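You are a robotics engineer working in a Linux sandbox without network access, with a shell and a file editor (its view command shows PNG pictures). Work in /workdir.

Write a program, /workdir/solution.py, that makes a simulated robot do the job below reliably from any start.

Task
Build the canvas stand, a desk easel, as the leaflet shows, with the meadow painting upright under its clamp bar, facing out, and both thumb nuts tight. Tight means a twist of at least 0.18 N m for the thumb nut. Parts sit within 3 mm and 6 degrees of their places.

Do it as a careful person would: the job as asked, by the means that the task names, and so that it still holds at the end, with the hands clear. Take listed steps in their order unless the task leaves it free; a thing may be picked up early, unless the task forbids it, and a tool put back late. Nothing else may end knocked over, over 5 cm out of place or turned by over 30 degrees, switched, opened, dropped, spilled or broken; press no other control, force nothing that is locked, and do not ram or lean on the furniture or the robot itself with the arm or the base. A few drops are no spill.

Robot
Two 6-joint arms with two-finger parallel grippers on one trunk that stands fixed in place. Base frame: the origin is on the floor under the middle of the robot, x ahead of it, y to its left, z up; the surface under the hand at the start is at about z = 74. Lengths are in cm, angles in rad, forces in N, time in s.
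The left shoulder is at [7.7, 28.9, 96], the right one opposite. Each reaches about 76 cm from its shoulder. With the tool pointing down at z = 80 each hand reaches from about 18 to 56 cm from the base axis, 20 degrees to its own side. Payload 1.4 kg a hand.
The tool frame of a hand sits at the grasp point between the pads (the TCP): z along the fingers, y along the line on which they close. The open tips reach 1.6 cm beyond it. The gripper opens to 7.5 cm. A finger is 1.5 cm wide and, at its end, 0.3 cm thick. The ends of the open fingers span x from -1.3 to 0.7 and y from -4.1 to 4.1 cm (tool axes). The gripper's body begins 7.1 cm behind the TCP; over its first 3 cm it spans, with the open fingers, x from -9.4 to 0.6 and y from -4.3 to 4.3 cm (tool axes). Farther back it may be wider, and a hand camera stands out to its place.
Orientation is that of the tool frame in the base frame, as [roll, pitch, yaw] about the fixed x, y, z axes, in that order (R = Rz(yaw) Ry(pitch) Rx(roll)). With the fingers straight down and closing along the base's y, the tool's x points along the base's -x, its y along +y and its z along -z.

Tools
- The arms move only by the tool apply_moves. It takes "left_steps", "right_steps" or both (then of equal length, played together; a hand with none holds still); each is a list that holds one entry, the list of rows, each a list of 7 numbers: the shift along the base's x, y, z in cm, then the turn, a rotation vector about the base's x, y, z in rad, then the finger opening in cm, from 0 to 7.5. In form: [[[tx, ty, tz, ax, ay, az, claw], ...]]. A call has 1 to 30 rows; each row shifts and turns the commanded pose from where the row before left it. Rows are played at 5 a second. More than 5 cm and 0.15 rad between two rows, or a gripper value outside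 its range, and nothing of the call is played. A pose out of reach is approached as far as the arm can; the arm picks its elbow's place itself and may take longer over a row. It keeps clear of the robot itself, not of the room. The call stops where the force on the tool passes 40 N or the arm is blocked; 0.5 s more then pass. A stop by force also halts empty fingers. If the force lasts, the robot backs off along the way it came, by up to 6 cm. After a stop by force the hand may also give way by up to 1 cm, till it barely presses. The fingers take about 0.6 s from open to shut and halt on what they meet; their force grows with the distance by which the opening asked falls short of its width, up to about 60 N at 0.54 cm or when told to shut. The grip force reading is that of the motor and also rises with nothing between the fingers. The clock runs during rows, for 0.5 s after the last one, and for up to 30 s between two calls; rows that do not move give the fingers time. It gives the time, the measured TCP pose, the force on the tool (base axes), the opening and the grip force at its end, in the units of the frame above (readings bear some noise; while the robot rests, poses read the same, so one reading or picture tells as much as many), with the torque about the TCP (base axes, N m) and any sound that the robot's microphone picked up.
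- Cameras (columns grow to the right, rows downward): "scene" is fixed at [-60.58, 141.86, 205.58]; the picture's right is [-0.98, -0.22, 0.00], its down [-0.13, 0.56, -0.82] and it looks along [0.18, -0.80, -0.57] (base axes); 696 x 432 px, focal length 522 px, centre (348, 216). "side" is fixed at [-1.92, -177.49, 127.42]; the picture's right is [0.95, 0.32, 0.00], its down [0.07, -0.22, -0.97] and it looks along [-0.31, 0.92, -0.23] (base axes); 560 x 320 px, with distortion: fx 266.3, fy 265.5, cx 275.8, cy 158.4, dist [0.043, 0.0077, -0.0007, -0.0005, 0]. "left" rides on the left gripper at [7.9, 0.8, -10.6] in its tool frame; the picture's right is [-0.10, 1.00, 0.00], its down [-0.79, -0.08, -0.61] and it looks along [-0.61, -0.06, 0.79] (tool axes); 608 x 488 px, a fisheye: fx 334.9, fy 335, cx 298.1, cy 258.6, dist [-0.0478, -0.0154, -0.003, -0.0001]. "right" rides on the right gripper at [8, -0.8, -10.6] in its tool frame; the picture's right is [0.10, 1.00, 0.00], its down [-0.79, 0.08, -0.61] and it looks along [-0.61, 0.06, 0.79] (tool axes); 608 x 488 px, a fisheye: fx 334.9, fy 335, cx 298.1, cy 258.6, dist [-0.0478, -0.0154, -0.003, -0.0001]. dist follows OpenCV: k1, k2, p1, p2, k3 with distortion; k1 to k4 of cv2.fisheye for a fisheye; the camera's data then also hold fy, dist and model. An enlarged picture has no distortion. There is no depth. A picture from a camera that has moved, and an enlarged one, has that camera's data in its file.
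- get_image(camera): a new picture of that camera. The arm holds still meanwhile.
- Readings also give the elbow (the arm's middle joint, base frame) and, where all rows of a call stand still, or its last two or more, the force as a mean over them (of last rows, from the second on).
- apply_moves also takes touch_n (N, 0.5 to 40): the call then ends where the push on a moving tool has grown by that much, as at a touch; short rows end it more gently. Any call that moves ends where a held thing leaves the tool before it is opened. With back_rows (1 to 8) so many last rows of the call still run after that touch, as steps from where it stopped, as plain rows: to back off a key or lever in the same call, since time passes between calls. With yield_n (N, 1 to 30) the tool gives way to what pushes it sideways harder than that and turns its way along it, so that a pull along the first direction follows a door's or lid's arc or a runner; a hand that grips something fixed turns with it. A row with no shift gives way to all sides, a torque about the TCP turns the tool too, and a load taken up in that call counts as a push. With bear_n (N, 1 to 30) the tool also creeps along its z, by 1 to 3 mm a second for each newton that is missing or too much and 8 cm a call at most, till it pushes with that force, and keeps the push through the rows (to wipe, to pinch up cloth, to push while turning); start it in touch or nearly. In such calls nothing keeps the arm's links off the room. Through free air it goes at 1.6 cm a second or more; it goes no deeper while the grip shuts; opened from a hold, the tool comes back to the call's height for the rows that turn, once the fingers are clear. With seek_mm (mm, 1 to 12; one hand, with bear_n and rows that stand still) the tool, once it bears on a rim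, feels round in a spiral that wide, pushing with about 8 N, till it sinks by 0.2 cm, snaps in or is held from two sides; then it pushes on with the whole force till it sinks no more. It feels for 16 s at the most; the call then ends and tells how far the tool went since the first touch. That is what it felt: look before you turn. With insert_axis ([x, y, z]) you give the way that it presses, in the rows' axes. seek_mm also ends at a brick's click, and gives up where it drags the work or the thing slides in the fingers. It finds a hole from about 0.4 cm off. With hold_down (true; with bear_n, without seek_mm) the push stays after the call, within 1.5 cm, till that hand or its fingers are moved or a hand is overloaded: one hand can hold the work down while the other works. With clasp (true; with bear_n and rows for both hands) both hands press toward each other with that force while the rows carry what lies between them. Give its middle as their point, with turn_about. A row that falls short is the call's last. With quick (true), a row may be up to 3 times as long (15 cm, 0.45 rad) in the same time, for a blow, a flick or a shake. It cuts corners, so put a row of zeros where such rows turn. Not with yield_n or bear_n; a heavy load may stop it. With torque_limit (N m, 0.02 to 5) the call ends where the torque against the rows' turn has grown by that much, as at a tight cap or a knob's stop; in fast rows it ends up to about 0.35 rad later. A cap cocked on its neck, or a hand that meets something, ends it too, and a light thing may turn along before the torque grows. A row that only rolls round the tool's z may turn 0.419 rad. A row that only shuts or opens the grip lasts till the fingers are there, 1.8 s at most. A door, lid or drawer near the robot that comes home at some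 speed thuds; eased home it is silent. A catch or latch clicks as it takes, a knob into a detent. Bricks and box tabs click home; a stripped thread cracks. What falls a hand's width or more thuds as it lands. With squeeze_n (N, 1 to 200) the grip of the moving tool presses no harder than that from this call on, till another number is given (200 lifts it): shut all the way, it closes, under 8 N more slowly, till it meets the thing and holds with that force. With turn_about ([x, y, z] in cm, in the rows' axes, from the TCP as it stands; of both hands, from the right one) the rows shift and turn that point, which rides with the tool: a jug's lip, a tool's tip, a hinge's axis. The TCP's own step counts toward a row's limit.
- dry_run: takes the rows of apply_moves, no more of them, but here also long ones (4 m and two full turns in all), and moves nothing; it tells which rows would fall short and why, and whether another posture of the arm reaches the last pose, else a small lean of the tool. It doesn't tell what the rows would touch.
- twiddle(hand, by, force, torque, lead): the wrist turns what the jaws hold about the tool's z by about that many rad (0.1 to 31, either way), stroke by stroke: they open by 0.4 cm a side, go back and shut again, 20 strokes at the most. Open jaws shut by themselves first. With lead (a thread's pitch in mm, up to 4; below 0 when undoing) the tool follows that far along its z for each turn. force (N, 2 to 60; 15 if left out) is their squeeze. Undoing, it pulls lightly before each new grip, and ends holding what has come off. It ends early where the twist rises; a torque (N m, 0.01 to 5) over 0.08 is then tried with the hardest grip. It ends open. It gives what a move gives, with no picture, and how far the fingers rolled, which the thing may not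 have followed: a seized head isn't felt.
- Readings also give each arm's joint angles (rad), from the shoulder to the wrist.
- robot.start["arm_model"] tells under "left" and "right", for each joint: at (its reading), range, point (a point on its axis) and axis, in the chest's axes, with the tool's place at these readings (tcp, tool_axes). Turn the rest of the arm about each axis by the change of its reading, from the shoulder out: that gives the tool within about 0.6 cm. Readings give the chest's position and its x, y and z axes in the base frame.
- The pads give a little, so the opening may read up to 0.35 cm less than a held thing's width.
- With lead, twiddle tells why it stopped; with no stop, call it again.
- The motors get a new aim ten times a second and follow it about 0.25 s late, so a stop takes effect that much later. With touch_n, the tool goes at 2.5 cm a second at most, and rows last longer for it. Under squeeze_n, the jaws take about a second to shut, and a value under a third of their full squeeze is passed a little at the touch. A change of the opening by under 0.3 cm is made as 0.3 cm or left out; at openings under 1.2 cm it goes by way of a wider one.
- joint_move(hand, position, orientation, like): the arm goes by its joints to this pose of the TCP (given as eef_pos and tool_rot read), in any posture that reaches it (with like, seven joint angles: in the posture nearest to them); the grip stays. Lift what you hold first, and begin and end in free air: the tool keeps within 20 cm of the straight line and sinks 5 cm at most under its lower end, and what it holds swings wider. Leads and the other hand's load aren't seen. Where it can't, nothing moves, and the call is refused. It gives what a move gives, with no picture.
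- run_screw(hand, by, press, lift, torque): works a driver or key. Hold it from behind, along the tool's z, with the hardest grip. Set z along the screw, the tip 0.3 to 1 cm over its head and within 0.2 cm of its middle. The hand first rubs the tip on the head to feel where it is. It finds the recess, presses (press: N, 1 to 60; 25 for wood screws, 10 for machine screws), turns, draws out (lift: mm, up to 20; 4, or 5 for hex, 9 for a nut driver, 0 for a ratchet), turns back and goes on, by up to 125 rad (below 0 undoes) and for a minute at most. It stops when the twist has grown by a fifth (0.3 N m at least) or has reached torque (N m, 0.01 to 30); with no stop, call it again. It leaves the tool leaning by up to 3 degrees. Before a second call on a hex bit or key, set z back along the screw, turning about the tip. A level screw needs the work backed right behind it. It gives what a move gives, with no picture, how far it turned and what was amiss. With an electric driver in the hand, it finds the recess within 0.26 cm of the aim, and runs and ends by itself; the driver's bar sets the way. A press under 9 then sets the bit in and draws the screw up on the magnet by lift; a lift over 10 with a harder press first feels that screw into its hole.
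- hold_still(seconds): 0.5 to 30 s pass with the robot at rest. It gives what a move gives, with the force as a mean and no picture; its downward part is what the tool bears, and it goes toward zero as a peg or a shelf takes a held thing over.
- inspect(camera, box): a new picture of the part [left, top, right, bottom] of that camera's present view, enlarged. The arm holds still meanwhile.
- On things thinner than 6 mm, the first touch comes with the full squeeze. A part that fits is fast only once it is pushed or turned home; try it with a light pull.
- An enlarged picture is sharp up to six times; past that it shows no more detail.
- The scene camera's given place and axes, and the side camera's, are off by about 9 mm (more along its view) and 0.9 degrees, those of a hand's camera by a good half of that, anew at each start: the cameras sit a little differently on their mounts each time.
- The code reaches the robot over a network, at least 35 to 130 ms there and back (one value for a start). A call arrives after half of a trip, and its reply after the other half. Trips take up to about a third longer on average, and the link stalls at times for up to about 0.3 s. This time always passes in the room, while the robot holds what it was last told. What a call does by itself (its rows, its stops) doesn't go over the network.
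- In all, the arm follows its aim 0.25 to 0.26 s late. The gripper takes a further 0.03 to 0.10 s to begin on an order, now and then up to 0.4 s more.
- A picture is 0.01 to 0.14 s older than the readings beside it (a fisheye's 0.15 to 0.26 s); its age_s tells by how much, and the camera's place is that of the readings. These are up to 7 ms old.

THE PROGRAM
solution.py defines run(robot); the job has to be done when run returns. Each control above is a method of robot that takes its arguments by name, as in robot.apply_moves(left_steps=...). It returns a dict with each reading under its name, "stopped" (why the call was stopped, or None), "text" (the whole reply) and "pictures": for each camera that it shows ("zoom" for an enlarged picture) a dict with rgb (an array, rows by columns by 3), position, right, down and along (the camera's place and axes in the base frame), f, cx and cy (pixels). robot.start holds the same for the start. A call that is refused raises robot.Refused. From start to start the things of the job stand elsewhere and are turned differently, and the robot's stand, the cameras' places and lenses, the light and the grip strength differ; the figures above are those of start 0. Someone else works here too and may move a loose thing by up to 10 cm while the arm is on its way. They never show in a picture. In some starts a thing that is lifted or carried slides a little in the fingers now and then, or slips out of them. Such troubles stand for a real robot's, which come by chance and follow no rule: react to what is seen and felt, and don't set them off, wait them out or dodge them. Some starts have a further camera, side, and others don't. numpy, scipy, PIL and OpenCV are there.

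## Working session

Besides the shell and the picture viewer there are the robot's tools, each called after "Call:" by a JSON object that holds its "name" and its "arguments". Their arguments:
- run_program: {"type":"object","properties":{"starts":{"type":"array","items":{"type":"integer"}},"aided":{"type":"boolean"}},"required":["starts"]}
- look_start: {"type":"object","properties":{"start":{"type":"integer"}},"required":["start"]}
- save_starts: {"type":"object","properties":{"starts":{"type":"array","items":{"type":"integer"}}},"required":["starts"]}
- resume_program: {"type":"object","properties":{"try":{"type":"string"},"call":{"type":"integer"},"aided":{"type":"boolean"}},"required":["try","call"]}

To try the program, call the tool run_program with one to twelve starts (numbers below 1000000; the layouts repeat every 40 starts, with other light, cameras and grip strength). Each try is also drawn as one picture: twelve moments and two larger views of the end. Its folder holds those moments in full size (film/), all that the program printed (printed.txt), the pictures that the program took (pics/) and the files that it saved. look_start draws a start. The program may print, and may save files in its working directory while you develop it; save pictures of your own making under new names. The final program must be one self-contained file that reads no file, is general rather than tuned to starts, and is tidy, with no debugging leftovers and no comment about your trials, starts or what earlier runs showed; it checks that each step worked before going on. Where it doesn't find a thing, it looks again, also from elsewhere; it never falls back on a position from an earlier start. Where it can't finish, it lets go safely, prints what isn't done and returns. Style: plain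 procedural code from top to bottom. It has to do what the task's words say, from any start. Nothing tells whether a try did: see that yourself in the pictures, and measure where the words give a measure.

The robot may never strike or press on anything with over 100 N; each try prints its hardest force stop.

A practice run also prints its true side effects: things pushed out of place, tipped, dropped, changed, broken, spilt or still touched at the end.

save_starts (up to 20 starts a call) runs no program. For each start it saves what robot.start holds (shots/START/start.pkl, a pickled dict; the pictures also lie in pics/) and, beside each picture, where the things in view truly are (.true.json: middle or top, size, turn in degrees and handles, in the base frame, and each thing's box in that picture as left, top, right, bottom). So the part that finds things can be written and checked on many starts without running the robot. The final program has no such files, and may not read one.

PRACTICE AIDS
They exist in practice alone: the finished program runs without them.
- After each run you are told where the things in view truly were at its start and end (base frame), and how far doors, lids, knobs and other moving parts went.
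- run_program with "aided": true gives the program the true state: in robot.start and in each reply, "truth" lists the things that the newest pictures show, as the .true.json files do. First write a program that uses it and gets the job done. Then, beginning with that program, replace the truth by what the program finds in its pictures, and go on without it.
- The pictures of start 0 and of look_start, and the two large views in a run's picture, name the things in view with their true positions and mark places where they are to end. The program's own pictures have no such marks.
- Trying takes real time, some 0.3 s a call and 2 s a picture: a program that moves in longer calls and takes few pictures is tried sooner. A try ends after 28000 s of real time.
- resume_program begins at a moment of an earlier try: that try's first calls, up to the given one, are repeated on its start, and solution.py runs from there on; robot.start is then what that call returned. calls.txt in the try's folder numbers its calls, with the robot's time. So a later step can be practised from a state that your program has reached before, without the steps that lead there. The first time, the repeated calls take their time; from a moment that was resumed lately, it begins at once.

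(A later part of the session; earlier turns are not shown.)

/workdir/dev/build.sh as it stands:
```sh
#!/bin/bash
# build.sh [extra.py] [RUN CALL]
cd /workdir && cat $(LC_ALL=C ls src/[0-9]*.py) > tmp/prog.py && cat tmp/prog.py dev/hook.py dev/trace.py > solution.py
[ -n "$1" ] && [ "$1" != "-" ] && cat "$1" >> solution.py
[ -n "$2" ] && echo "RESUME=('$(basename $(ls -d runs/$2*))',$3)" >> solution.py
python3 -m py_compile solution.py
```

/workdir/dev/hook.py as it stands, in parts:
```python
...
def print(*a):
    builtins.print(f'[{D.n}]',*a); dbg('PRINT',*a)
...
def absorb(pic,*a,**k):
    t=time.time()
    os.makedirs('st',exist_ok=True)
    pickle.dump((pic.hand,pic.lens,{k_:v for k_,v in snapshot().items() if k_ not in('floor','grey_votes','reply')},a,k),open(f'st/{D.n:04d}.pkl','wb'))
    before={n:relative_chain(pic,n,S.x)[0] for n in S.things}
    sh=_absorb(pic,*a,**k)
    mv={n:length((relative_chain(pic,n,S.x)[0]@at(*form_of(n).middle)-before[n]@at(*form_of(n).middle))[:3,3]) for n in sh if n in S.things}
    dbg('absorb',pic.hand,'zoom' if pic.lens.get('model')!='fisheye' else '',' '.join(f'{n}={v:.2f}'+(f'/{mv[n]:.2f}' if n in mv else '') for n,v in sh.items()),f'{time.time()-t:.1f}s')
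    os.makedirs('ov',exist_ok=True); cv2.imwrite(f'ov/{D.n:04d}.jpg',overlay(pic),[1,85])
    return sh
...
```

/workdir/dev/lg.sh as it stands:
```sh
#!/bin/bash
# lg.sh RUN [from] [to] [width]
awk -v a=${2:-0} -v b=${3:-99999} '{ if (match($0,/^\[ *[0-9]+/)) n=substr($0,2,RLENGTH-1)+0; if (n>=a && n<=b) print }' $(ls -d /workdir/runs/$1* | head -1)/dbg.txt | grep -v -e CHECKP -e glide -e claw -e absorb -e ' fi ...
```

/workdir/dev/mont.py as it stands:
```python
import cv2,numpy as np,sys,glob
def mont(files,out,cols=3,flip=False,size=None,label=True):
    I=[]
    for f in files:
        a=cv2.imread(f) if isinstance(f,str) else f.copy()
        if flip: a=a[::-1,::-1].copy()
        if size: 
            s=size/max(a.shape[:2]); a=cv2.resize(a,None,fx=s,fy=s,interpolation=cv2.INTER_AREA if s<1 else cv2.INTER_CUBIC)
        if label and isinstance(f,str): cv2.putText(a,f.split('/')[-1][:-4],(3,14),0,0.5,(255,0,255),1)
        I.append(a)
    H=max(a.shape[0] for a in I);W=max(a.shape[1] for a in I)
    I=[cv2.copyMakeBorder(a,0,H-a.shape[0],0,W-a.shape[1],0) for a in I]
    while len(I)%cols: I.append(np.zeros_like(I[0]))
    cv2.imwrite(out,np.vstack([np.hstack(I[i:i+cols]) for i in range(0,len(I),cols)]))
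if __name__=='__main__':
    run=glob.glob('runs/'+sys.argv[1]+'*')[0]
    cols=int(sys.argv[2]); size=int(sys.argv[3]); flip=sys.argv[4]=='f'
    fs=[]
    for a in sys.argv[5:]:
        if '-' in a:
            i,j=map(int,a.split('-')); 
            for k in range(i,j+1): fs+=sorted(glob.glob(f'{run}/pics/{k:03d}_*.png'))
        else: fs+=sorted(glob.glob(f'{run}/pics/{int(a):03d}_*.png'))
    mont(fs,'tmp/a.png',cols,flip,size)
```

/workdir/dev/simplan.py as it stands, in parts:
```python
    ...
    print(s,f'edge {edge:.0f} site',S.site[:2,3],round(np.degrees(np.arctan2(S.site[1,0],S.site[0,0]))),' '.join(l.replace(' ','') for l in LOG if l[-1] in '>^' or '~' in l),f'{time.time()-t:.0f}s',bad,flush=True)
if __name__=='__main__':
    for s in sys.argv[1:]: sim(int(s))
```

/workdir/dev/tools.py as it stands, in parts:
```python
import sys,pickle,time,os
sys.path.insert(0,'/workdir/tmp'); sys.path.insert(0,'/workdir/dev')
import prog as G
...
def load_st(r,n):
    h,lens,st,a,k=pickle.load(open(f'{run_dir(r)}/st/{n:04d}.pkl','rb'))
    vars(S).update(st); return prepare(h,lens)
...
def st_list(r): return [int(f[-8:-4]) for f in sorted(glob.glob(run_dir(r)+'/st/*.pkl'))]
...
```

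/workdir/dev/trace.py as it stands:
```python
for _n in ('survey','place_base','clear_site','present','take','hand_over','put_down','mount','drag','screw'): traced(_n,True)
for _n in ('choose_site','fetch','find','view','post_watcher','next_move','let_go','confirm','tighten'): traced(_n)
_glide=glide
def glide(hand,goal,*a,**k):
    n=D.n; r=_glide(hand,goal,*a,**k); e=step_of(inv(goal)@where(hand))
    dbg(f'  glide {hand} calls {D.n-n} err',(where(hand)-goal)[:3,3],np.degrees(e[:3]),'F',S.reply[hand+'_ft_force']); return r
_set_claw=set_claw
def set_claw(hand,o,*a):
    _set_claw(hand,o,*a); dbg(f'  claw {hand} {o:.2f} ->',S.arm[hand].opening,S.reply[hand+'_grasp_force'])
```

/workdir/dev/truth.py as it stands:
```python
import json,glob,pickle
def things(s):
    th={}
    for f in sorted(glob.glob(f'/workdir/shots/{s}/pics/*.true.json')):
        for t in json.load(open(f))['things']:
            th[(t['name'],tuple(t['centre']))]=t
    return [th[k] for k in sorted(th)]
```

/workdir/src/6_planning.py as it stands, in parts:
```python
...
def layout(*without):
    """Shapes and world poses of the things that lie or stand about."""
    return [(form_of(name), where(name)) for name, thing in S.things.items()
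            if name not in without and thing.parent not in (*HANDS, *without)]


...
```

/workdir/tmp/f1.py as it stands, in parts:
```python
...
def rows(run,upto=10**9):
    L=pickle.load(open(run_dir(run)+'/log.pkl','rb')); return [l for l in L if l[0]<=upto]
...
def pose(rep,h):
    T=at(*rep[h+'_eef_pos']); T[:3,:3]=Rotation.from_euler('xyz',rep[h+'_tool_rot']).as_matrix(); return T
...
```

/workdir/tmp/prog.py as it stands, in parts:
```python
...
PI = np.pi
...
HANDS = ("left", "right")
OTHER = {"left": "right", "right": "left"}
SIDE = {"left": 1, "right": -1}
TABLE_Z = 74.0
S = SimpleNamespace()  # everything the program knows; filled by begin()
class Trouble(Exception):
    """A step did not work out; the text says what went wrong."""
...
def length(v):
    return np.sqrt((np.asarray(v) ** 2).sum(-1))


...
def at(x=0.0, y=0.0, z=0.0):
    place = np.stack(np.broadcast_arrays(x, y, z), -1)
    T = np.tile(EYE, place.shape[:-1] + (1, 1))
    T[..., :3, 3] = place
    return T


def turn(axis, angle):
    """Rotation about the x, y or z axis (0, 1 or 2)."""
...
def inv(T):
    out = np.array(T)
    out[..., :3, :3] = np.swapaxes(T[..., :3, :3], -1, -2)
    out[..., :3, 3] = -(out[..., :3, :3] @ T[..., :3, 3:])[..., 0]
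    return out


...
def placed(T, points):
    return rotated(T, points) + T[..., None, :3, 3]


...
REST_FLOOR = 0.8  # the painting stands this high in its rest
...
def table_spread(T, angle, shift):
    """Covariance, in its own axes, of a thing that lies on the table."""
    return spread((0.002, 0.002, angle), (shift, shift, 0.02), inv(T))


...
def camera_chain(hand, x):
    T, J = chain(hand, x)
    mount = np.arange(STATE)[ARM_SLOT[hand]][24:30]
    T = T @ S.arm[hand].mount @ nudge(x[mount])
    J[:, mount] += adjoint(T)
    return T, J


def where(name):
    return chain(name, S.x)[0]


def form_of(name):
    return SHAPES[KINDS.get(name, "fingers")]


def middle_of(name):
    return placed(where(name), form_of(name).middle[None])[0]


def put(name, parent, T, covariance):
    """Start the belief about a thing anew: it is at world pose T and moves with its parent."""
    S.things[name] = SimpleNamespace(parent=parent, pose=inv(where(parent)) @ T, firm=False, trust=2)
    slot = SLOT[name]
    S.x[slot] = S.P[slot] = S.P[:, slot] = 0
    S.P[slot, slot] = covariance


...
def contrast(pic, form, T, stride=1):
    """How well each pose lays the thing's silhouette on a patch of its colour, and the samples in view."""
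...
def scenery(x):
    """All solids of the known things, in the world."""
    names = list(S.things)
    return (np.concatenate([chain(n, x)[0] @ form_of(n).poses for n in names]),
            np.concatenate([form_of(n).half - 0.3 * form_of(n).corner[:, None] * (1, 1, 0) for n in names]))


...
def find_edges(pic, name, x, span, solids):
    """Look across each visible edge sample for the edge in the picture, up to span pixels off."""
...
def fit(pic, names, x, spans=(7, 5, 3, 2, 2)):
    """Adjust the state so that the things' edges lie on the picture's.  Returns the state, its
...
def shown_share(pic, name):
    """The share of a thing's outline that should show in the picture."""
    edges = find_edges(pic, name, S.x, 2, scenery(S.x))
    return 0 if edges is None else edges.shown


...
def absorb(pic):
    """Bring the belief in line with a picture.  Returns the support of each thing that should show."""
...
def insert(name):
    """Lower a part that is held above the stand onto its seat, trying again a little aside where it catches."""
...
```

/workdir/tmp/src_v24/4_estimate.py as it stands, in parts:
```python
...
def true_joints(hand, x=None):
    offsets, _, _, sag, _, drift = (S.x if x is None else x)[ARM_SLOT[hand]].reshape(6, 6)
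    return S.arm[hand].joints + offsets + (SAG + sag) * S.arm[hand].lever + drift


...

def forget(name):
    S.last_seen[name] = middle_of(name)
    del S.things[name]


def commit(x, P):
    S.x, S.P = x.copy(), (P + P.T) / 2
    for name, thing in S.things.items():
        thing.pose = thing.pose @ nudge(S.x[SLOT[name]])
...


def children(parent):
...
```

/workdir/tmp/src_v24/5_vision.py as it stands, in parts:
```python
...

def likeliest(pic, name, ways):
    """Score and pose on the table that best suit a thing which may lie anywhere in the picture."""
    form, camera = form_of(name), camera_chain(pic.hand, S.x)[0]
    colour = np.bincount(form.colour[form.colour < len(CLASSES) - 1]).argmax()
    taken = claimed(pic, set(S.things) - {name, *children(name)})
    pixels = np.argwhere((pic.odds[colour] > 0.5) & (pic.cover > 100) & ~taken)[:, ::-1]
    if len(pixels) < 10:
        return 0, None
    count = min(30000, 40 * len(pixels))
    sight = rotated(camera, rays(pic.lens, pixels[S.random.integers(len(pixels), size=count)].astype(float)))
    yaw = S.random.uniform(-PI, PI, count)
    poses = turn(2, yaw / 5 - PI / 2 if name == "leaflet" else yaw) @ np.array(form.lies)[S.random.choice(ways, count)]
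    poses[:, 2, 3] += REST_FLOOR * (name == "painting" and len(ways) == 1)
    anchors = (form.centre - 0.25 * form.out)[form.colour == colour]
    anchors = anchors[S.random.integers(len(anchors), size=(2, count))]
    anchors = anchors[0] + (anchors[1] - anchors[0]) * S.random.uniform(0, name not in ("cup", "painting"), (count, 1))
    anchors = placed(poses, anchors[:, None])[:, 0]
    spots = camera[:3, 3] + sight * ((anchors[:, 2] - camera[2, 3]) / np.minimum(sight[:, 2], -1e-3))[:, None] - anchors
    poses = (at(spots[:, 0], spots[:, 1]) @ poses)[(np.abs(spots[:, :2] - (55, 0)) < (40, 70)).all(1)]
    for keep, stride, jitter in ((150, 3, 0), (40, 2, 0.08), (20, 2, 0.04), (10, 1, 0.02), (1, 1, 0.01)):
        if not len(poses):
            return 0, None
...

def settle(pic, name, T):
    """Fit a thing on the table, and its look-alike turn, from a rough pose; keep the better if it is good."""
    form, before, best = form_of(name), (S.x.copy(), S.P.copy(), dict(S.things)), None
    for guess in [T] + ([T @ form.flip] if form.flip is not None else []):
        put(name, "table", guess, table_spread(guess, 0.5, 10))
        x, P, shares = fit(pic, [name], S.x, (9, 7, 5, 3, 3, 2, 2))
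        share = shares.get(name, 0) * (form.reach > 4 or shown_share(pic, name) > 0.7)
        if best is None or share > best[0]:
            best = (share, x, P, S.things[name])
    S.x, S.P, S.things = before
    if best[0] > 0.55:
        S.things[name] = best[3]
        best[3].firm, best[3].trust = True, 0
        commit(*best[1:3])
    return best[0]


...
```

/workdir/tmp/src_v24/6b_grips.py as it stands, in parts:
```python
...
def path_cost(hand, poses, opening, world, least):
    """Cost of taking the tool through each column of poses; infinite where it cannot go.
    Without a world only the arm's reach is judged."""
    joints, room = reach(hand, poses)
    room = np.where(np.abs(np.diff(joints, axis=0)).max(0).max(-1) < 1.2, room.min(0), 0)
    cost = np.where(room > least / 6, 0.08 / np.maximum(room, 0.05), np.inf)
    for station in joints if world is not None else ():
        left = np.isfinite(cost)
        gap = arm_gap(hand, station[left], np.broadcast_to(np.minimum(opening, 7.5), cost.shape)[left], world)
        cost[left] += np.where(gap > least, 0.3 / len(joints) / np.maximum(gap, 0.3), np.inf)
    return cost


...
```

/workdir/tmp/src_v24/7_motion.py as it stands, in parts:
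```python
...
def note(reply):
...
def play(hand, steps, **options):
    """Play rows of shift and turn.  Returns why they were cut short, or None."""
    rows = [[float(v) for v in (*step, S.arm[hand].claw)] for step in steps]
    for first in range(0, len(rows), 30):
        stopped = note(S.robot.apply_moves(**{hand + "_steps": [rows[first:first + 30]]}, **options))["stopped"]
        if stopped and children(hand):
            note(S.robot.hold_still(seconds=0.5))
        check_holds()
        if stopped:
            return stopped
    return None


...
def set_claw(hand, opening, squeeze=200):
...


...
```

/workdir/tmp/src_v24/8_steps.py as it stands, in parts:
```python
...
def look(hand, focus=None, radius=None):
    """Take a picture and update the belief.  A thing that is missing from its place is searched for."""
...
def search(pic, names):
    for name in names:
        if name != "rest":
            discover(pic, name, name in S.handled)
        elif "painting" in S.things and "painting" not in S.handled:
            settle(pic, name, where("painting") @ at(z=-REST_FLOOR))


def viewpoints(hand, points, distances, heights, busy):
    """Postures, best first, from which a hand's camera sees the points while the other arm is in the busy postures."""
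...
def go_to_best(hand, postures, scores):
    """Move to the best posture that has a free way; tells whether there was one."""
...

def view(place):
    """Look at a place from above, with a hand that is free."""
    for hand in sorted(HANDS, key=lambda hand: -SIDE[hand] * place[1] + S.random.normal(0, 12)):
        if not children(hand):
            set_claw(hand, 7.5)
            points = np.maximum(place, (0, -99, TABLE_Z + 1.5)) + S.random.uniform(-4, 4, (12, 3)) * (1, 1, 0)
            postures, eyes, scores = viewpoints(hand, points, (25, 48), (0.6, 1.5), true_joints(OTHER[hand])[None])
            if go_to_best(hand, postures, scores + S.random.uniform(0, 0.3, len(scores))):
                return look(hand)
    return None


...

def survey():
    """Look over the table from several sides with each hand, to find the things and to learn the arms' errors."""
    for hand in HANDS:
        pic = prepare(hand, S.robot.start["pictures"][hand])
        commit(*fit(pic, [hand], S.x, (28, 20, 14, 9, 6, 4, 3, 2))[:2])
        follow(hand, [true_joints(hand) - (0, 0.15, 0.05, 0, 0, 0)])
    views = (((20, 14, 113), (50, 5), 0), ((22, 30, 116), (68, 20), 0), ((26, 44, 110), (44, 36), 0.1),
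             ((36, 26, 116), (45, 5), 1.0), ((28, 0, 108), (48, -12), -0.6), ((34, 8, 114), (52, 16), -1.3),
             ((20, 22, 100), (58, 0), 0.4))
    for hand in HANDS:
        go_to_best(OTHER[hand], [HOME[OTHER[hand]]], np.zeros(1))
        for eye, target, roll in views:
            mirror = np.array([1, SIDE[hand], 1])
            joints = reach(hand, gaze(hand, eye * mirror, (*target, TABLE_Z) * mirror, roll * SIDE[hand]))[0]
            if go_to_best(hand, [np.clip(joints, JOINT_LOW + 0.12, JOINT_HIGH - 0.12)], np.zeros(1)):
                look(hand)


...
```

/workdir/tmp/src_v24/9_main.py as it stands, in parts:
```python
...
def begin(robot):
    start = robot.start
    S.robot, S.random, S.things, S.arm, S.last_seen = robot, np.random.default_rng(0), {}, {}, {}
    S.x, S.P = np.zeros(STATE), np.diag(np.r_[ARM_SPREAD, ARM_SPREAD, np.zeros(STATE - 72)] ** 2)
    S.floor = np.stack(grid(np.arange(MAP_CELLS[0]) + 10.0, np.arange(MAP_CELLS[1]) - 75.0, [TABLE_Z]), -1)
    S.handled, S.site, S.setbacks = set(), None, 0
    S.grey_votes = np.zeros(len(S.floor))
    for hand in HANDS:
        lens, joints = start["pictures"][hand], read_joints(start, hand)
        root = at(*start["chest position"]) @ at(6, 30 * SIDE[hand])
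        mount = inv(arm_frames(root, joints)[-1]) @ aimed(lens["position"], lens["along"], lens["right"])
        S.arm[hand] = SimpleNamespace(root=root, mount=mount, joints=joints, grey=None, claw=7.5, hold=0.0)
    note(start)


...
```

View /workdir/tmp/b.png

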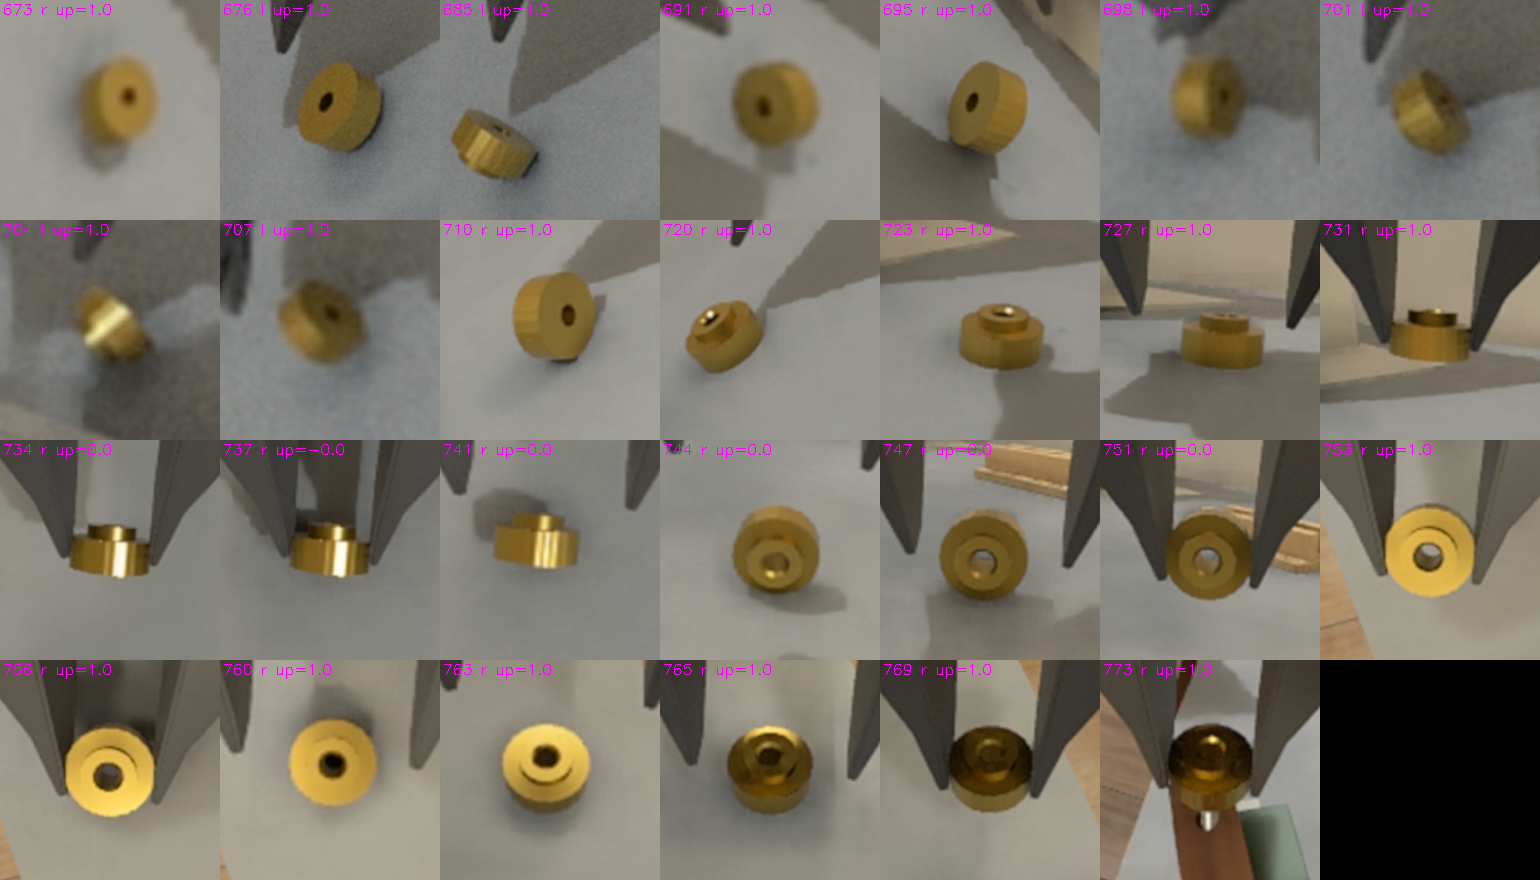

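```bash
cd /workdir && cp -r src tmp/src_v26 && cat > tmp/lie1.py <<'E'
import sys; sys.path.insert(0,'/workdir/dev')
from tools import *
def evidence(pic,name,x):
    e=find_edges(pic,name,x,2,scenery(x))
    if e is None: return -99,0
    good=np.exp(-(e.offset/0.9)**2)*e.weight/np.where(e.rim,1,0.4)
    return (good-0.4).sum(),len(good)
def review(pic,name):
    form,T=form_of(name),where(name)
    M=(T@form.twins[:,None]@inv(np.array(form.lies))).reshape(-1,4,4); M=M[M[:,2,2].argmax()]
    yaws=np.arctan2(M[1,0],M[0,0])+np.arange(12)*PI/6
    cam=camera_chain(pic.hand,S.x)[0]; before=(S.x.copy(),S.P.copy(),dict(S.things)); out=[]; mid=middle_of(name)
    for j,lie in enumerate(form.lies):
        poses=at(*mid[:2])@turn(2,yaws)@lie
        sc=contrast(pic,form,inv(cam)@poses)[0]; best=(-99,)
        for g in poses[np.argsort(-sc)[:4]]:
            put(name,'table',g,table_spread(g,0.3,1))
            x,P,sh=fit(pic,[name],S.x,(7,5,3,3,2,2))
            best=max(best,(*evidence(pic,name,x),sh.get(name,0)))
        out.append(best)
    S.x,S.P,S.things=before
    return out
if __name__=='__main__':
    r,name=sys.argv[1:3]
    for n in st_list(r):
        if not int(sys.argv[3])<=n<=int(sys.argv[4]): continue
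        pic=load_st(r,n)
        if name not in S.things or S.things[name].parent!='table': continue
        d=length(placed(inv(camera_chain(pic.hand,S.x)[0]),middle_of(name)[None])[0])
        if d>30: continue
        absorb(pic)
        if shown_share(pic,name)<0.5: continue
        t=time.time(); o=review(pic,name)
        print(n,f'd={d:.0f}',' | '.join(f'{a:5.1f}/{b:3d} {c:.2f}' for a,b,c in o),'->',int(np.argmax([a[0] for a in o])),f'{time.time()-t:.1f}s')
E
bash dev/build.sh; python3 tmp/lie1.py 024_start14 "nut 2" 673 775; for r in 024_start8 023_start15; do python3 tmp/lie1.py $r "nut 1" 60 2000;  python3 tmp/lie1.py $r "nut 2" 60 2000; done
```

```text
676 d=16  16.1/ 54 0.79 |   1.3/ 67 0.62 |  -5.3/ 50 0.38 -> 0 0.4s
685 d=16 -15.4/ 52 0.04 | -20.9/ 68 0.04 | -10.0/ 48 0.05 -> 2 0.4s
695 d=16 -11.1/ 54 0.23 | -18.8/ 67 0.13 |  20.1/ 56 0.83 -> 2 0.4s
710 d=16  -4.9/ 52 0.42 | -19.7/ 68 0.16 |  12.9/ 55 0.72 -> 2 0.4s
720 d=16  -1.9/ 55 0.60 |  24.4/ 67 0.86 | -12.8/ 57 0.23 -> 1 0.4s
723 d=17  -7.3/ 56 0.38 |  -4.5/ 67 0.35 |  -7.5/ 38 0.17 -> 1 0.4s
727 d=14  -9.1/ 58 0.26 |  -8.4/ 64 0.26 |  -6.4/ 64 0.27 -> 2 0.4s
741 d=18  -8.8/ 41 0.26 | -10.3/ 64 0.24 |  -4.9/ 65 0.44 -> 2 0.4s
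744 d=18  -3.0/ 56 0.56 |  -9.2/ 68 0.41 |  12.3/ 48 0.71 -> 2 0.5s
747 d=15  -4.2/ 54 0.49 | -15.3/ 66 0.23 |  10.0/ 46 0.64 -> 2 0.4s
760 d=19  11.4/ 43 0.76 |   6.7/ 65 0.61 |  -8.3/ 56 0.32 -> 0 0.4s
763 d=19  13.2/ 49 0.71 |  10.0/ 67 0.57 |  -0.8/ 52 0.58 -> 0 0.4s
765 d=15   8.5/ 48 0.65 |  23.5/ 66 0.79 |  -0.4/ 54 0.53 -> 1 0.4s
74 d=29  16.5/ 52 0.86 |  12.0/ 68 0.75 |   0.9/ 56 0.61 -> 0 0.4s
99 d=27  19.0/ 53 0.89 |  12.3/ 60 0.77 |   4.1/ 50 0.63 -> 0 0.4s
102 d=25  21.6/ 55 0.90 |  14.3/ 61 0.78 |  -1.0/ 47 0.47 -> 0 0.4s
106 d=28  20.7/ 52 0.88 |  14.9/ 62 0.74 |   1.5/ 52 0.61 -> 0 0.4s
239 d=26   7.3/ 38 0.49 |   5.5/ 39 0.39 |   1.0/ 29 0.24 -> 0 0.4s
242 d=28  14.7/ 49 0.60 |   6.3/ 54 0.33 |   2.5/ 38 0.32 -> 0 0.4s
250 d=24  13.1/ 53 0.47 |  -2.7/ 62 0.22 |   2.9/ 47 0.16 -> 0 0.4s
253 d=18  19.5/ 50 0.82 |  -2.6/ 62 0.51 |   0.1/ 43 0.58 -> 0 0.4s
263 d=17  13.6/ 37 0.77 |   0.0/ 46 0.49 |  -0.0/ 35 0.52 -> 0 0.4s
531 d=18  20.5/ 46 0.81 |   0.1/ 63 0.54 |   1.8/ 43 0.68 -> 0 0.4s
535 d=14  19.0/ 47 0.76 |  -5.5/ 64 0.39 |  -1.1/ 46 0.52 -> 0 0.4s
74 d=28  20.2/ 55 0.83 |  16.1/ 68 0.68 |   1.1/ 54 0.56 -> 0 0.4s
99 d=27  18.5/ 55 0.86 |  11.3/ 62 0.74 |   2.0/ 49 0.65 -> 0 0.4s
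102 d=25  20.9/ 55 0.86 |  14.2/ 61 0.80 |  -2.2/ 48 0.47 -> 0 0.4s
106 d=28  21.3/ 53 0.90 |  16.4/ 64 0.77 |   1.6/ 47 0.58 -> 0 0.4s
239 d=26   8.9/ 37 0.49 |   4.8/ 39 0.39 |   3.6/ 26 0.51 -> 0 0.4s
242 d=28  14.5/ 48 0.60 |   7.2/ 52 0.33 |   1.1/ 38 0.36 -> 0 0.4s
250 d=24  13.1/ 53 0.46 |  -2.9/ 63 0.24 |   3.8/ 46 0.17 -> 0 0.4s
253 d=18  20.4/ 47 0.83 |  -1.4/ 63 0.50 |   1.0/ 44 0.54 -> 0 0.4s
263 d=17  13.1/ 36 0.73 |  -2.0/ 45 0.43 |   0.3/ 32 0.54 -> 0 0.4s
531 d=18  20.8/ 47 0.82 |   0.1/ 63 0.56 |   1.4/ 42 0.62 -> 0 0.4s
535 d=14  18.9/ 46 0.78 |  -7.5/ 63 0.33 |   0.0/ 48 0.54 -> 0 0.4s
540 d=17 -14.5/ 43 0.06 | -21.2/ 63 0.08 | -14.2/ 47 0.08 -> 2 0.4s
630 d=29  15.8/ 51 0.77 |   6.1/ 68 0.52 |   2.1/ 56 0.63 -> 0 0.4s
633 d=18  15.2/ 49 0.83 |  -5.4/ 67 0.54 |   2.2/ 52 0.57 -> 0 0.4s
636 d=14  16.7/ 48 0.82 |  -3.1/ 67 0.46 |  -1.9/ 53 0.58 -> 0 0.4s
62 d=17  15.6/ 55 0.85 |   0.1/ 67 0.52 |  -2.4/ 48 0.39 -> 0 0.4s
72 d=14  18.1/ 50 0.79 |  -9.8/ 67 0.41 |  -4.1/ 50 0.40 -> 0 0.4s
85 d=12  11.9/ 35 0.77 | -10.2/ 51 0.29 |  -2.0/ 35 0.50 -> 0 0.4s
101 d=25  21.1/ 52 0.96 |  10.8/ 68 0.76 |   4.6/ 48 0.51 -> 0 0.4s
133 d=25  20.4/ 55 0.88 |  10.3/ 68 0.72 |   2.4/ 48 0.48 -> 0 0.4s
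141 d=24  15.3/ 43 0.92 |   8.3/ 52 0.69 |   1.6/ 35 0.48 -> 0 0.4s
164 d=23  20.7/ 48 0.90 |   1.7/ 67 0.51 |   2.8/ 52 0.65 -> 0 0.4s
167 d=20  19.0/ 48 0.78 |  -0.1/ 67 0.51 |  -0.9/ 53 0.49 -> 0 0.4s
171 d=23  22.0/ 48 0.93 |   2.5/ 67 0.51 |   1.2/ 53 0.62 -> 0 0.4s
174 d=21  22.1/ 57 0.79 |  -3.1/ 65 0.46 |  -6.7/ 51 0.28 -> 0 0.4s
176 d=18   6.3/ 33 0.38 |   0.6/ 53 0.49 |  -3.1/ 42 0.33 -> 0 0.4s
271 d=26  16.4/ 55 0.74 |  13.0/ 68 0.67 |  -3.3/ 56 0.48 -> 0 0.4s
443 d=27  28.5/ 58 0.70 |   3.7/ 64 0.42 |  -3.4/ 67 0.36 -> 0 0.4s
446 d=25  17.3/ 58 0.70 |   4.2/ 65 0.48 |  -4.1/ 55 0.29 -> 0 0.4s
450 d=25  24.1/ 56 0.73 |   3.4/ 64 0.39 | -10.9/ 54 0.25 -> 0 0.4s
576 d=29  20.0/ 58 0.71 |  -0.9/ 64 0.34 |   1.6/ 54 0.36 -> 0 0.4s
580 d=30  26.8/ 55 0.75 |   5.0/ 65 0.50 |  -4.4/ 67 0.39 -> 0 0.4s
721 d=30  21.1/ 55 0.87 |  19.1/ 67 0.73 |  -1.1/ 50 0.52 -> 0 0.5s
726 d=28  12.7/ 46 0.72 |   1.6/ 66 0.50 |   1.7/ 54 0.64 -> 0 0.5s
731 d=27  12.2/ 47 0.70 |   2.1/ 67 0.52 |   2.0/ 57 0.54 -> 0 0.5s
777 d=18  18.7/ 53 0.80 |   2.5/ 68 0.69 |  -3.3/ 53 0.41 -> 0 0.4s
780 d=15  18.5/ 57 0.82 |  -4.3/ 67 0.49 |  -6.6/ 48 0.39 -> 0 0.5s
794 d=17  19.1/ 54 0.80 |  -1.8/ 67 0.57 |  -4.7/ 48 0.41 -> 0 0.4s
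797 d=18  18.9/ 54 0.81 |  -2.0/ 68 0.54 |  -4.3/ 48 0.43 -> 0 0.5s
800 d=15  19.7/ 55 0.81 | -10.5/ 67 0.28 |  -6.1/ 48 0.34 -> 0 0.5s
813 d=18  19.8/ 53 0.84 |  -2.3/ 68 0.64 |  -3.8/ 48 0.41 -> 0 0.5s
816 d=18  18.7/ 48 0.80 |  -3.5/ 67 0.52 |  -3.6/ 54 0.46 -> 0 0.5s
819 d=15  15.5/ 53 0.71 | -11.1/ 67 0.31 |  -4.9/ 54 0.52 -> 0 0.5s
832 d=18  19.3/ 48 0.80 |  -2.6/ 67 0.54 |  -2.2/ 54 0.51 -> 0 0.4s
835 d=18  22.5/ 57 0.77 |  -7.7/ 67 0.46 |  -4.4/ 48 0.38 -> 0 0.5s
838 d=14  26.1/ 58 0.73 |  -4.4/ 64 0.35 |  -8.7/ 53 0.22 -> 0 0.5s
851 d=17  21.3/ 57 0.79 |  -5.5/ 68 0.51 | -12.2/ 67 0.28 -> 0 0.4s
854 d=18  15.2/ 49 0.81 |  -6.2/ 68 0.54 |  -4.1/ 54 0.50 -> 0 0.4s
858 d=15  12.1/ 53 0.74 | -12.0/ 67 0.34 |  -5.1/ 54 0.44 -> 0 0.5s
871 d=18  19.9/ 51 0.78 |  -3.7/ 67 0.54 |  -3.4/ 54 0.42 -> 0 0.5s
1132 d=18  17.6/ 56 0.83 |  -2.9/ 59 0.55 |  -2.9/ 43 0.44 -> 0 0.5s
1135 d=15  18.5/ 55 0.67 |  -4.0/ 56 0.39 |  -8.6/ 41 0.19 -> 0 0.4s
1149 d=18  16.2/ 56 0.82 |  -0.7/ 68 0.60 |  -6.5/ 48 0.37 -> 0 0.5s
1152 d=19  19.6/ 49 0.79 |   4.4/ 67 0.54 |  -1.5/ 52 0.52 -> 0 0.5s
1154 d=15  19.7/ 48 0.76 |   1.9/ 67 0.57 |  -3.8/ 56 0.43 -> 0 0.5s
62 d=22  22.6/ 55 0.87 |  -6.2/ 66 0.49 |  -1.0/ 46 0.47 -> 0 0.4s
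72 d=18  19.8/ 54 0.85 |   1.2/ 67 0.54 |  -2.4/ 48 0.46 -> 0 0.4s
98 d=26  11.6/ 31 0.83 |   7.5/ 45 0.74 |  -2.8/ 36 0.45 -> 0 0.4s
123 d=15  18.1/ 53 0.72 |  -6.4/ 68 0.37 |  -2.4/ 55 0.45 -> 0 0.5s
126 d=13  16.0/ 55 0.79 | -10.7/ 67 0.37 |  -4.7/ 48 0.33 -> 0 0.5s
130 d=16  16.7/ 53 0.73 |  -5.9/ 67 0.52 |  -1.6/ 54 0.53 -> 0 0.4s
133 d=30  16.1/ 45 0.80 |   7.5/ 46 0.74 |   3.0/ 35 0.53 -> 0 0.4s
164 d=26  17.2/ 51 0.80 |   6.1/ 68 0.54 |   0.5/ 54 0.59 -> 0 0.4s
167 d=23  16.7/ 53 0.76 |   2.9/ 67 0.56 |   1.7/ 50 0.63 -> 0 0.4s
171 d=25  17.4/ 51 0.75 |   4.6/ 67 0.55 |   1.9/ 56 0.54 -> 0 0.4s
174 d=25  19.5/ 56 0.79 |  -2.6/ 62 0.49 |  -3.4/ 52 0.38 -> 0 0.4s
176 d=23  -9.7/ 40 0.23 |  -8.0/ 50 0.39 |  -2.1/ 35 0.22 -> 2 0.4s
265 d=23  16.4/ 53 0.74 |   0.7/ 68 0.54 |   2.4/ 50 0.67 -> 0 0.4s
267 d=20  12.4/ 46 0.72 |   6.0/ 60 0.58 |  -0.8/ 38 0.52 -> 0 0.4s
271 d=22  17.1/ 55 0.74 |   1.0/ 68 0.60 |   1.2/ 54 0.57 -> 0 0.5s
443 d=24  26.8/ 57 0.74 |  -1.6/ 65 0.35 |  -8.8/ 67 0.27 -> 0 0.4s
446 d=21  21.0/ 57 0.70 |   1.6/ 64 0.42 |  -8.1/ 55 0.33 -> 0 0.4s
450 d=22  23.3/ 58 0.72 |  -0.8/ 65 0.34 | -11.1/ 67 0.29 -> 0 0.5s
573 d=27  27.0/ 54 0.72 |   3.2/ 65 0.46 |  -6.9/ 68 0.32 -> 0 0.4s
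576 d=25  16.8/ 58 0.62 |  -1.2/ 64 0.32 |  -6.5/ 55 0.33 -> 0 0.5s
580 d=26  24.3/ 58 0.68 |   0.2/ 64 0.45 |  -6.0/ 53 0.31 -> 0 0.5s
721 d=27  18.4/ 53 0.84 |  11.4/ 68 0.69 |   4.9/ 53 0.60 -> 0 0.5s
726 d=29  14.0/ 46 0.87 |   1.8/ 67 0.53 |   1.5/ 57 0.54 -> 0 0.5s
731 d=28  13.8/ 49 0.74 |   2.3/ 67 0.51 |   0.4/ 54 0.61 -> 0 0.5s
777 d=16  17.5/ 54 0.72 |  -8.0/ 67 0.49 |  -1.9/ 53 0.46 -> 0 0.5s
780 d=13  21.4/ 54 0.83 | -10.0/ 68 0.30 |  -7.5/ 47 0.37 -> 0 0.5s
785 d=15  16.0/ 54 0.70 | -12.2/ 67 0.35 |  -3.7/ 53 0.46 -> 0 0.5s
787 d=15  18.4/ 52 0.75 |  -8.3/ 67 0.34 |  -5.1/ 54 0.48 -> 0 0.5s
790 d=12  21.6/ 52 0.82 | -11.3/ 67 0.28 |  -7.6/ 48 0.36 -> 0 0.5s
794 d=15  16.9/ 54 0.71 |  -8.0/ 67 0.49 |  -2.7/ 53 0.50 -> 0 0.5s
797 d=16  16.5/ 53 0.72 |  -6.7/ 67 0.57 |  -2.3/ 53 0.48 -> 0 0.5s
800 d=13  21.4/ 52 0.82 | -12.4/ 67 0.28 |  -7.5/ 48 0.33 -> 0 0.4s
804 d=15  17.3/ 50 0.74 |  -8.9/ 67 0.36 |  -4.6/ 54 0.47 -> 0 0.5s
806 d=22  20.8/ 56 0.83 |   7.5/ 68 0.73 |  -0.3/ 48 0.48 -> 0 0.5s
809 d=20  25.7/ 57 0.72 |  -2.8/ 66 0.39 | -10.4/ 55 0.31 -> 0 0.5s
813 d=23  20.6/ 56 0.85 |   6.0/ 67 0.67 |  -1.7/ 48 0.49 -> 0 0.5s
816 d=24  18.5/ 55 0.84 |  13.4/ 68 0.69 |  -2.4/ 53 0.50 -> 0 0.5s
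819 d=22  23.0/ 56 0.89 |   8.0/ 68 0.74 |  -0.5/ 48 0.51 -> 0 0.5s
823 d=23  15.5/ 45 0.83 |  12.1/ 58 0.66 |  -3.5/ 48 0.52 -> 0 0.5s
825 d=17  20.3/ 50 0.81 |  -6.0/ 67 0.42 |  -0.8/ 52 0.50 -> 0 0.5s
828 d=13  19.3/ 52 0.77 |  -9.1/ 67 0.27 |  -5.9/ 54 0.41 -> 0 0.5s
832 d=17  19.6/ 49 0.79 |  -6.7/ 67 0.49 |  -2.4/ 55 0.46 -> 0 0.4s
835 d=15  21.8/ 52 0.89 |  -4.7/ 68 0.47 |  -5.3/ 48 0.31 -> 0 0.4s
838 d=11  24.5/ 55 0.67 |  -7.3/ 64 0.36 | -13.7/ 52 0.14 -> 0 0.4s
842 d=13  21.5/ 54 0.81 | -11.5/ 67 0.28 |  -7.5/ 48 0.29 -> 0 0.5s
844 d=14  23.4/ 52 0.87 | -10.6/ 67 0.31 |  -6.9/ 48 0.34 -> 0 0.5s
847 d=12  24.7/ 54 0.72 |  -8.3/ 64 0.37 | -10.6/ 48 0.17 -> 0 0.5s
851 d=15  19.2/ 54 0.80 |  -4.4/ 68 0.53 |  -5.3/ 48 0.36 -> 0 0.4s
854 d=18  19.5/ 52 0.75 |  -2.5/ 67 0.55 |  -4.2/ 56 0.48 -> 0 0.4s
858 d=14  17.5/ 52 0.71 |  -8.4/ 67 0.35 |  -5.2/ 55 0.44 -> 0 0.4s
863 d=17  21.5/ 52 0.79 |  -3.9/ 67 0.50 |  -4.6/ 56 0.46 -> 0 0.5s
865 d=18  18.0/ 51 0.77 |  -1.3/ 68 0.56 |  -4.7/ 56 0.44 -> 0 0.5s
867 d=15  16.4/ 53 0.72 |  -8.6/ 67 0.37 |  -3.1/ 54 0.50 -> 0 0.5s
871 d=19  17.9/ 51 0.77 |  -2.3/ 67 0.53 |  -4.4/ 56 0.45 -> 0 0.4s
1132 d=18  19.8/ 53 0.89 |  -1.2/ 60 0.55 |  -3.4/ 43 0.44 -> 0 0.4s
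1135 d=15  19.5/ 54 0.65 |  -6.8/ 59 0.41 |  -8.9/ 42 0.14 -> 0 0.5s
1139 d=16  14.7/ 53 0.78 |  -9.3/ 67 0.31 |  -6.2/ 48 0.32 -> 0 0.5s
1314 d=18  19.3/ 50 0.88 |   1.8/ 68 0.68 |  -6.8/ 50 0.37 -> 0 0.5s
1316 d=14  21.9/ 52 0.91 |  -3.4/ 67 0.47 |  -7.6/ 48 0.38 -> 0 0.5s
1329 d=17  19.0/ 50 0.84 |   1.2/ 68 0.70 |  -6.6/ 50 0.38 -> 0 0.5s
1333 d=19  22.3/ 48 0.88 |  -0.4/ 67 0.53 |  -1.5/ 52 0.56 -> 0 0.5s
1335 d=15  16.3/ 51 0.77 |  -7.2/ 67 0.44 |  -4.0/ 56 0.43 -> 0 0.5s
```

```bash
cd /workdir && cat tmp/d2.py; python3 tmp/d2.py 024_start14 674 686 | cut -c1-220; bash dev/lg.sh 024_start14 670 722 | head -40
```

```text
import sys,pickle; sys.path.insert(0,'/workdir/dev')
from tools import *
log=pickle.load(open(run_dir(sys.argv[1])+'/log.pkl','rb'))
for n,name,kw,rep in log:
    if int(sys.argv[2])<=n<=int(sys.argv[3]) and name=='apply_moves':
        h='left' if 'left_steps' in kw else 'right'; r=np.array(kw[h+'_steps'][0])
        tr=[(t['name'][-9:],t['centre'],t['yaw']) for t in (rep.get('truth') or []) if len(sys.argv)>4 and sys.argv[4] in t['name']]
        print(n,h[0],len(r),r[:,:3].sum(0).round(1),r[-1,6].round(1),{k:v for k,v in kw.items() if 'steps' not in k and k!='insert_axis'},rep[h+'_eef_pos'],rep[h+'_ft_force'],(rep['stopped'] or '')[:60],tr)
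674 l 1 [0. 0. 0.] 2.5 {'squeeze_n': 200} [21.9, 39.22, 105.38] [-0.2, 0.4, 0.5]  []
675 l 27 [ 46.7 -40.2 -25.9] 2.5 {} [68.52, -1.04, 79.72] [0.4, 1.1, 0.6]  []
677 l 1 [0. 0. 0.] 0.0 {'squeeze_n': 200} [68.53, -1.05, 79.76] [-3.1, 3.6, 1.1]  []
678 l 9 [ 0.3 -0.1 -3.1] 0.0 {} [68.83, -1.07, 76.51] [-4.5, 2.2, 1.3]  []
679 l 2 [ 0.  -0.1  0.2] 0.0 {} [68.93, -1.18, 76.74] [-3.1, 2.4, 1.2]  []
680 l 8 [0. 0. 0.] 0.0 {'bear_n': 2} [69.36, -1.4, 76.25] [-1.4, 0.7, 3.7]  []
681 l 18 [-4.5 -0.3 -0. ] 0.0 {'bear_n': 2} [65.78, -2.05, 74.58] [-0.3, 1.5, 6.2]  []
682 l 9 [-0.   0.   5.5] 0.0 {} [64.42, -1.42, 77.19] [2.0, -1.5, -1.4]  []
683 l 3 [-0.   0.   2.9] 0.0 {} [64.43, -1.35, 80.1] [2.5, -1.9, -2.0]  []
684 l 1 [0. 0. 0.] 2.5 {'squeeze_n': 200} [64.38, -1.34, 80.04] [2.1, -1.4, -2.3]  []
686 r 1 [0. 0. 0.] 7.5 {'squeeze_n': 200} [35.7, -18.94, 103.15] [-1.3, -0.2, -1.6]  []
[ 670 1018.1] < tighten right nut 1 2.0 0.3814064781377375 18.4s
[ 673 1020.3] PRINT The nut 1 is tightened to about 0.38 N m.
[ 673 1020.3] < screw nut 1  195.3s
[ 673 1020.3] > mount nut 2
[ 673 1020.3] > drag nut 2
[ 685 1054.8] < drag nut 2  33.8s
[ 685 1054.8] > view 
[ 688 1062.4] < view   5.8s
[ 688 1062.4] > view 
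[ 691 1068.4] < view   4.5s
[ 691 1068.4] > drag nut 2
[ 695 1089.0] < drag nut 2  21.3s
[ 695 1089.0] > view 
[ 698 1095.4] < view   4.8s
[ 698 1095.4] > view 
[ 701 1099.7] < view   4.2s
[ 701 1099.7] > view 
[ 704 1104.6] < view   4.6s
[ 704 1104.6] > view 
[ 707 1109.9] < view   3.7s
[ 707 1109.9] > drag nut 2
[ 720 1146.8] < drag nut 2  35.1s
[ 720 1146.8] > take right nut 2
```

```bash
cd /workdir && python3 - <<'E'
import re
def sub(f,a,b,n=1):
    s=open(f).read(); assert s.count(a)>=1,(f,a); assert n!=1 or s.count(a)==1,(f,a,s.count(a)); open(f,'w').write(s.replace(a,b))
# ---- ghosts
sub('src/4_estimate.py','''def forget(name):
    S.last_seen[name] = middle_of(name)
    del S.things[name]
''','''def forget(name):
    """Count a thing as lost.  One that lay on the table is still kept clear of there, until it is found again."""
    S.last_seen[name] = SimpleNamespace(pose=where(name), parent=S.things[name].parent)
    del S.things[name]
''')
sub('src/6_planning.py','''    return [(form_of(name), where(name)) for name, thing in S.things.items()
            if name not in without and thing.parent not in (*HANDS, *without)]
''','''    return [(form_of(name), where(name) if name in S.things else thing.pose) for name, thing in {**S.last_seen, **S.things}.items()
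            if name not in without and thing.parent not in (*HANDS, *without) and (name in S.things or thing.parent == "table")]
''')
# ---- lies
sub('src/5_vision.py','''def likeliest(pic, name, ways):
    """Score and pose on the table that best suit a thing which may lie anywhere in the picture."""''','''def likeliest(pic, name, lie):
    """Score and pose on the table that best suit a thing which may lie, that way up, anywhere in the picture."""''')
sub('src/5_vision.py','''    poses = turn(2, yaw / 5 - PI / 2 if name == "leaflet" else yaw) @ np.array(form.lies)[S.random.choice(ways, count)]
    poses[:, 2, 3] += REST_FLOOR * (name == "painting" and len(ways) == 1)
''','''    poses = turn(2, yaw / 5 - PI / 2 if name == "leaflet" else yaw) @ lie
''')
s=open('src/5_vision.py').read()
i=s.index('def settle(')
s=s[:i]+'''def evidence(pic, name, x):
    """By how much a thing's edges that are found in the picture, inner ones too, outweigh those that are not."""
    edges = find_edges(pic, name, x, 2, scenery(x))
    return np.sum(np.exp(-(edges.offset / 0.9) ** 2) * edges.weight / np.where(edges.rim, 1, 0.4) - 0.4) if edges else -np.inf


def settle(pic, name, guesses):
    """Fit a thing on the table from rough poses, and from their look-alike turns; keep the best if it is good."""
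    form, before, fits = form_of(name), (S.x.copy(), S.P.copy(), dict(S.things)), []
    for guess in guesses + [T @ form.flip for T in guesses if form.flip is not None]:
        put(name, "table", guess, table_spread(guess, 0.5, 10))
        x, P, shares = fit(pic, [name], S.x, (9, 7, 5, 3, 3, 2, 2))
        if shares.get(name, 0) > 0.55 and (form.reach > 4 or shown_share(pic, name) > 0.7):
            fits.append((evidence(pic, name, x) if len(guesses) > 1 else shares[name], x, P, S.things[name]))
    S.x, S.P, S.things = before
    if fits:
        _, x, P, S.things[name] = max(fits, key=lambda found: found[0])
        S.things[name].firm, S.things[name].trust = True, 0
        commit(x, P)
    return bool(fits)


def discover(pic, name):
    """Search the whole picture for a thing on the table; one that has been handled may lie any way up."""
    lies = form_of(name).lies if name in S.handled else [at(z=REST_FLOOR * (name == "painting")) @ form_of(name).lies[0]]
    found = settle(pic, name, [T for score, T in (likeliest(pic, name, lie) for lie in lies) if score > 0.25])
    if found and name in S.handled:
        S.tumbled.add(name)
    return found
'''
open('src/5_vision.py','w').write(s)
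sub('src/8_steps.py','''            discover(pic, name, name in S.handled)''','''            discover(pic, name)''')
sub('src/8_steps.py','''            settle(pic, name, where("painting") @ at(z=-REST_FLOOR))''','''            settle(pic, name, [where("painting") @ at(z=-REST_FLOOR)])''')
s=open('src/8_steps.py').read()
i,j=s.index('def view(place):'),s.index('def survey():')
s=s[:i]+'''def view(place, nearest=25):
    """Look at a place from above, with a hand that is free; from a smaller distance the look is a slanting one."""
    for hand in sorted(HANDS, key=lambda hand: -SIDE[hand] * place[1] + S.random.normal(0, 12)):
        if not children(hand):
            set_claw(hand, 7.5)
            points = np.maximum(place, (0, -99, TABLE_Z + 1.5)) + S.random.uniform(-4, 4, (12, 3)) * (1, 1, 0)
            postures, eyes, scores = viewpoints(hand, points, (nearest, 2 * nearest), (0.6, 0.06 * nearest), true_joints(OTHER[hand])[None])
            if go_to_best(hand, postures, scores + S.random.uniform(0, 0.3, len(scores)) - length(eyes - place) / 40 * (nearest < 25)):
                return look(hand)
    return None


def find(name):
    """See to it that a thing's place is known, looking from more and more places.
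    A close look tells which way up a thing lies that may have tumbled."""
    for attempt in range(26):
        if name in S.things and name in S.tumbled and attempt < 22:
            pic = view(middle_of(name), min(15 + form_of(name).reach / 2, 24))
            if pic and discover(pic, name):
                S.tumbled.remove(name)
                S.things[name].trust = 2
        elif name in S.things and S.things[name].trust > 0:
            return
        elif name in S.things:
            view(middle_of(name))
        elif name in S.last_seen and attempt < 5:
            view(np.append(S.random.normal(S.last_seen[name].pose[:2, 3], 3 * attempt), TABLE_Z))
        else:
            view(np.array([(68, 36, 54)[attempt % 3], (-30, 0, 30, -45, -12, 15, 45)[attempt % 7], TABLE_Z]))
    raise Trouble(f"the {name} was not found")


'''+s[j:]
open('src/8_steps.py','w').write(s)
# ---- leaning, shunned postures
sub('src/7_motion.py','''        stopped = note(S.robot.apply_moves(**{hand + "_steps": [rows[first:first + 30]]}, **options))["stopped"]
''','''        reply = note(S.robot.apply_moves(**{hand + "_steps": [rows[first:first + 30]]}, **options))
        stopped = reply["stopped"] or ("the arm touched something" if "leant on" in reply["text"] else None)
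''')
sub('src/6b_grips.py','''    cost = np.where(room > least / 6, 0.08 / np.maximum(room, 0.05), np.inf)
''','''    cost = np.where(room > least / 6, 0.08 / np.maximum(room, 0.05), np.inf)
    for posture in S.shunned[hand]:
        cost += 1.5 * (np.abs(joints[0] - posture).max(-1) < 0.25)
''')
sub('src/9_main.py','''    S.handled, S.site, S.setbacks = set(), None, 0
''','''    S.handled, S.tumbled, S.shunned, S.site, S.setbacks = set(), set(), {hand: [] for hand in HANDS}, None, 0
''')
E
grep -n "last_seen\|S.handled" src/*.py
```

```text
src/4_estimate.py:120:    S.last_seen[name] = SimpleNamespace(pose=where(name), parent=S.things[name].parent)
src/5_vision.py:379:    lies = form_of(name).lies if name in S.handled else [at(z=REST_FLOOR * (name == "painting")) @ form_of(name).lies[0]]
src/5_vision.py:381:    if found and name in S.handled:
src/6_planning.py:23:    return [(form_of(name), where(name) if name in S.things else thing.pose) for name, thing in {**S.last_seen, **S.things}.items()
src/8_steps.py:31:        elif "painting" in S.things and "painting" not in S.handled:
src/8_steps.py:88:        elif name in S.last_seen and attempt < 5:
src/8_steps.py:89:            view(np.append(S.random.normal(S.last_seen[name].pose[:2, 3], 3 * attempt), TABLE_Z))
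src/8_steps.py:144:    S.handled.add(name)
src/9_main.py:7:    S.robot, S.random, S.things, S.arm, S.last_seen = robot, np.random.default_rng(0), {}, {}, {}
src/9_main.py:10:    S.handled, S.tumbled, S.shunned, S.site, S.setbacks = set(), set(), {hand: [] for hand in HANDS}, None, 0
```

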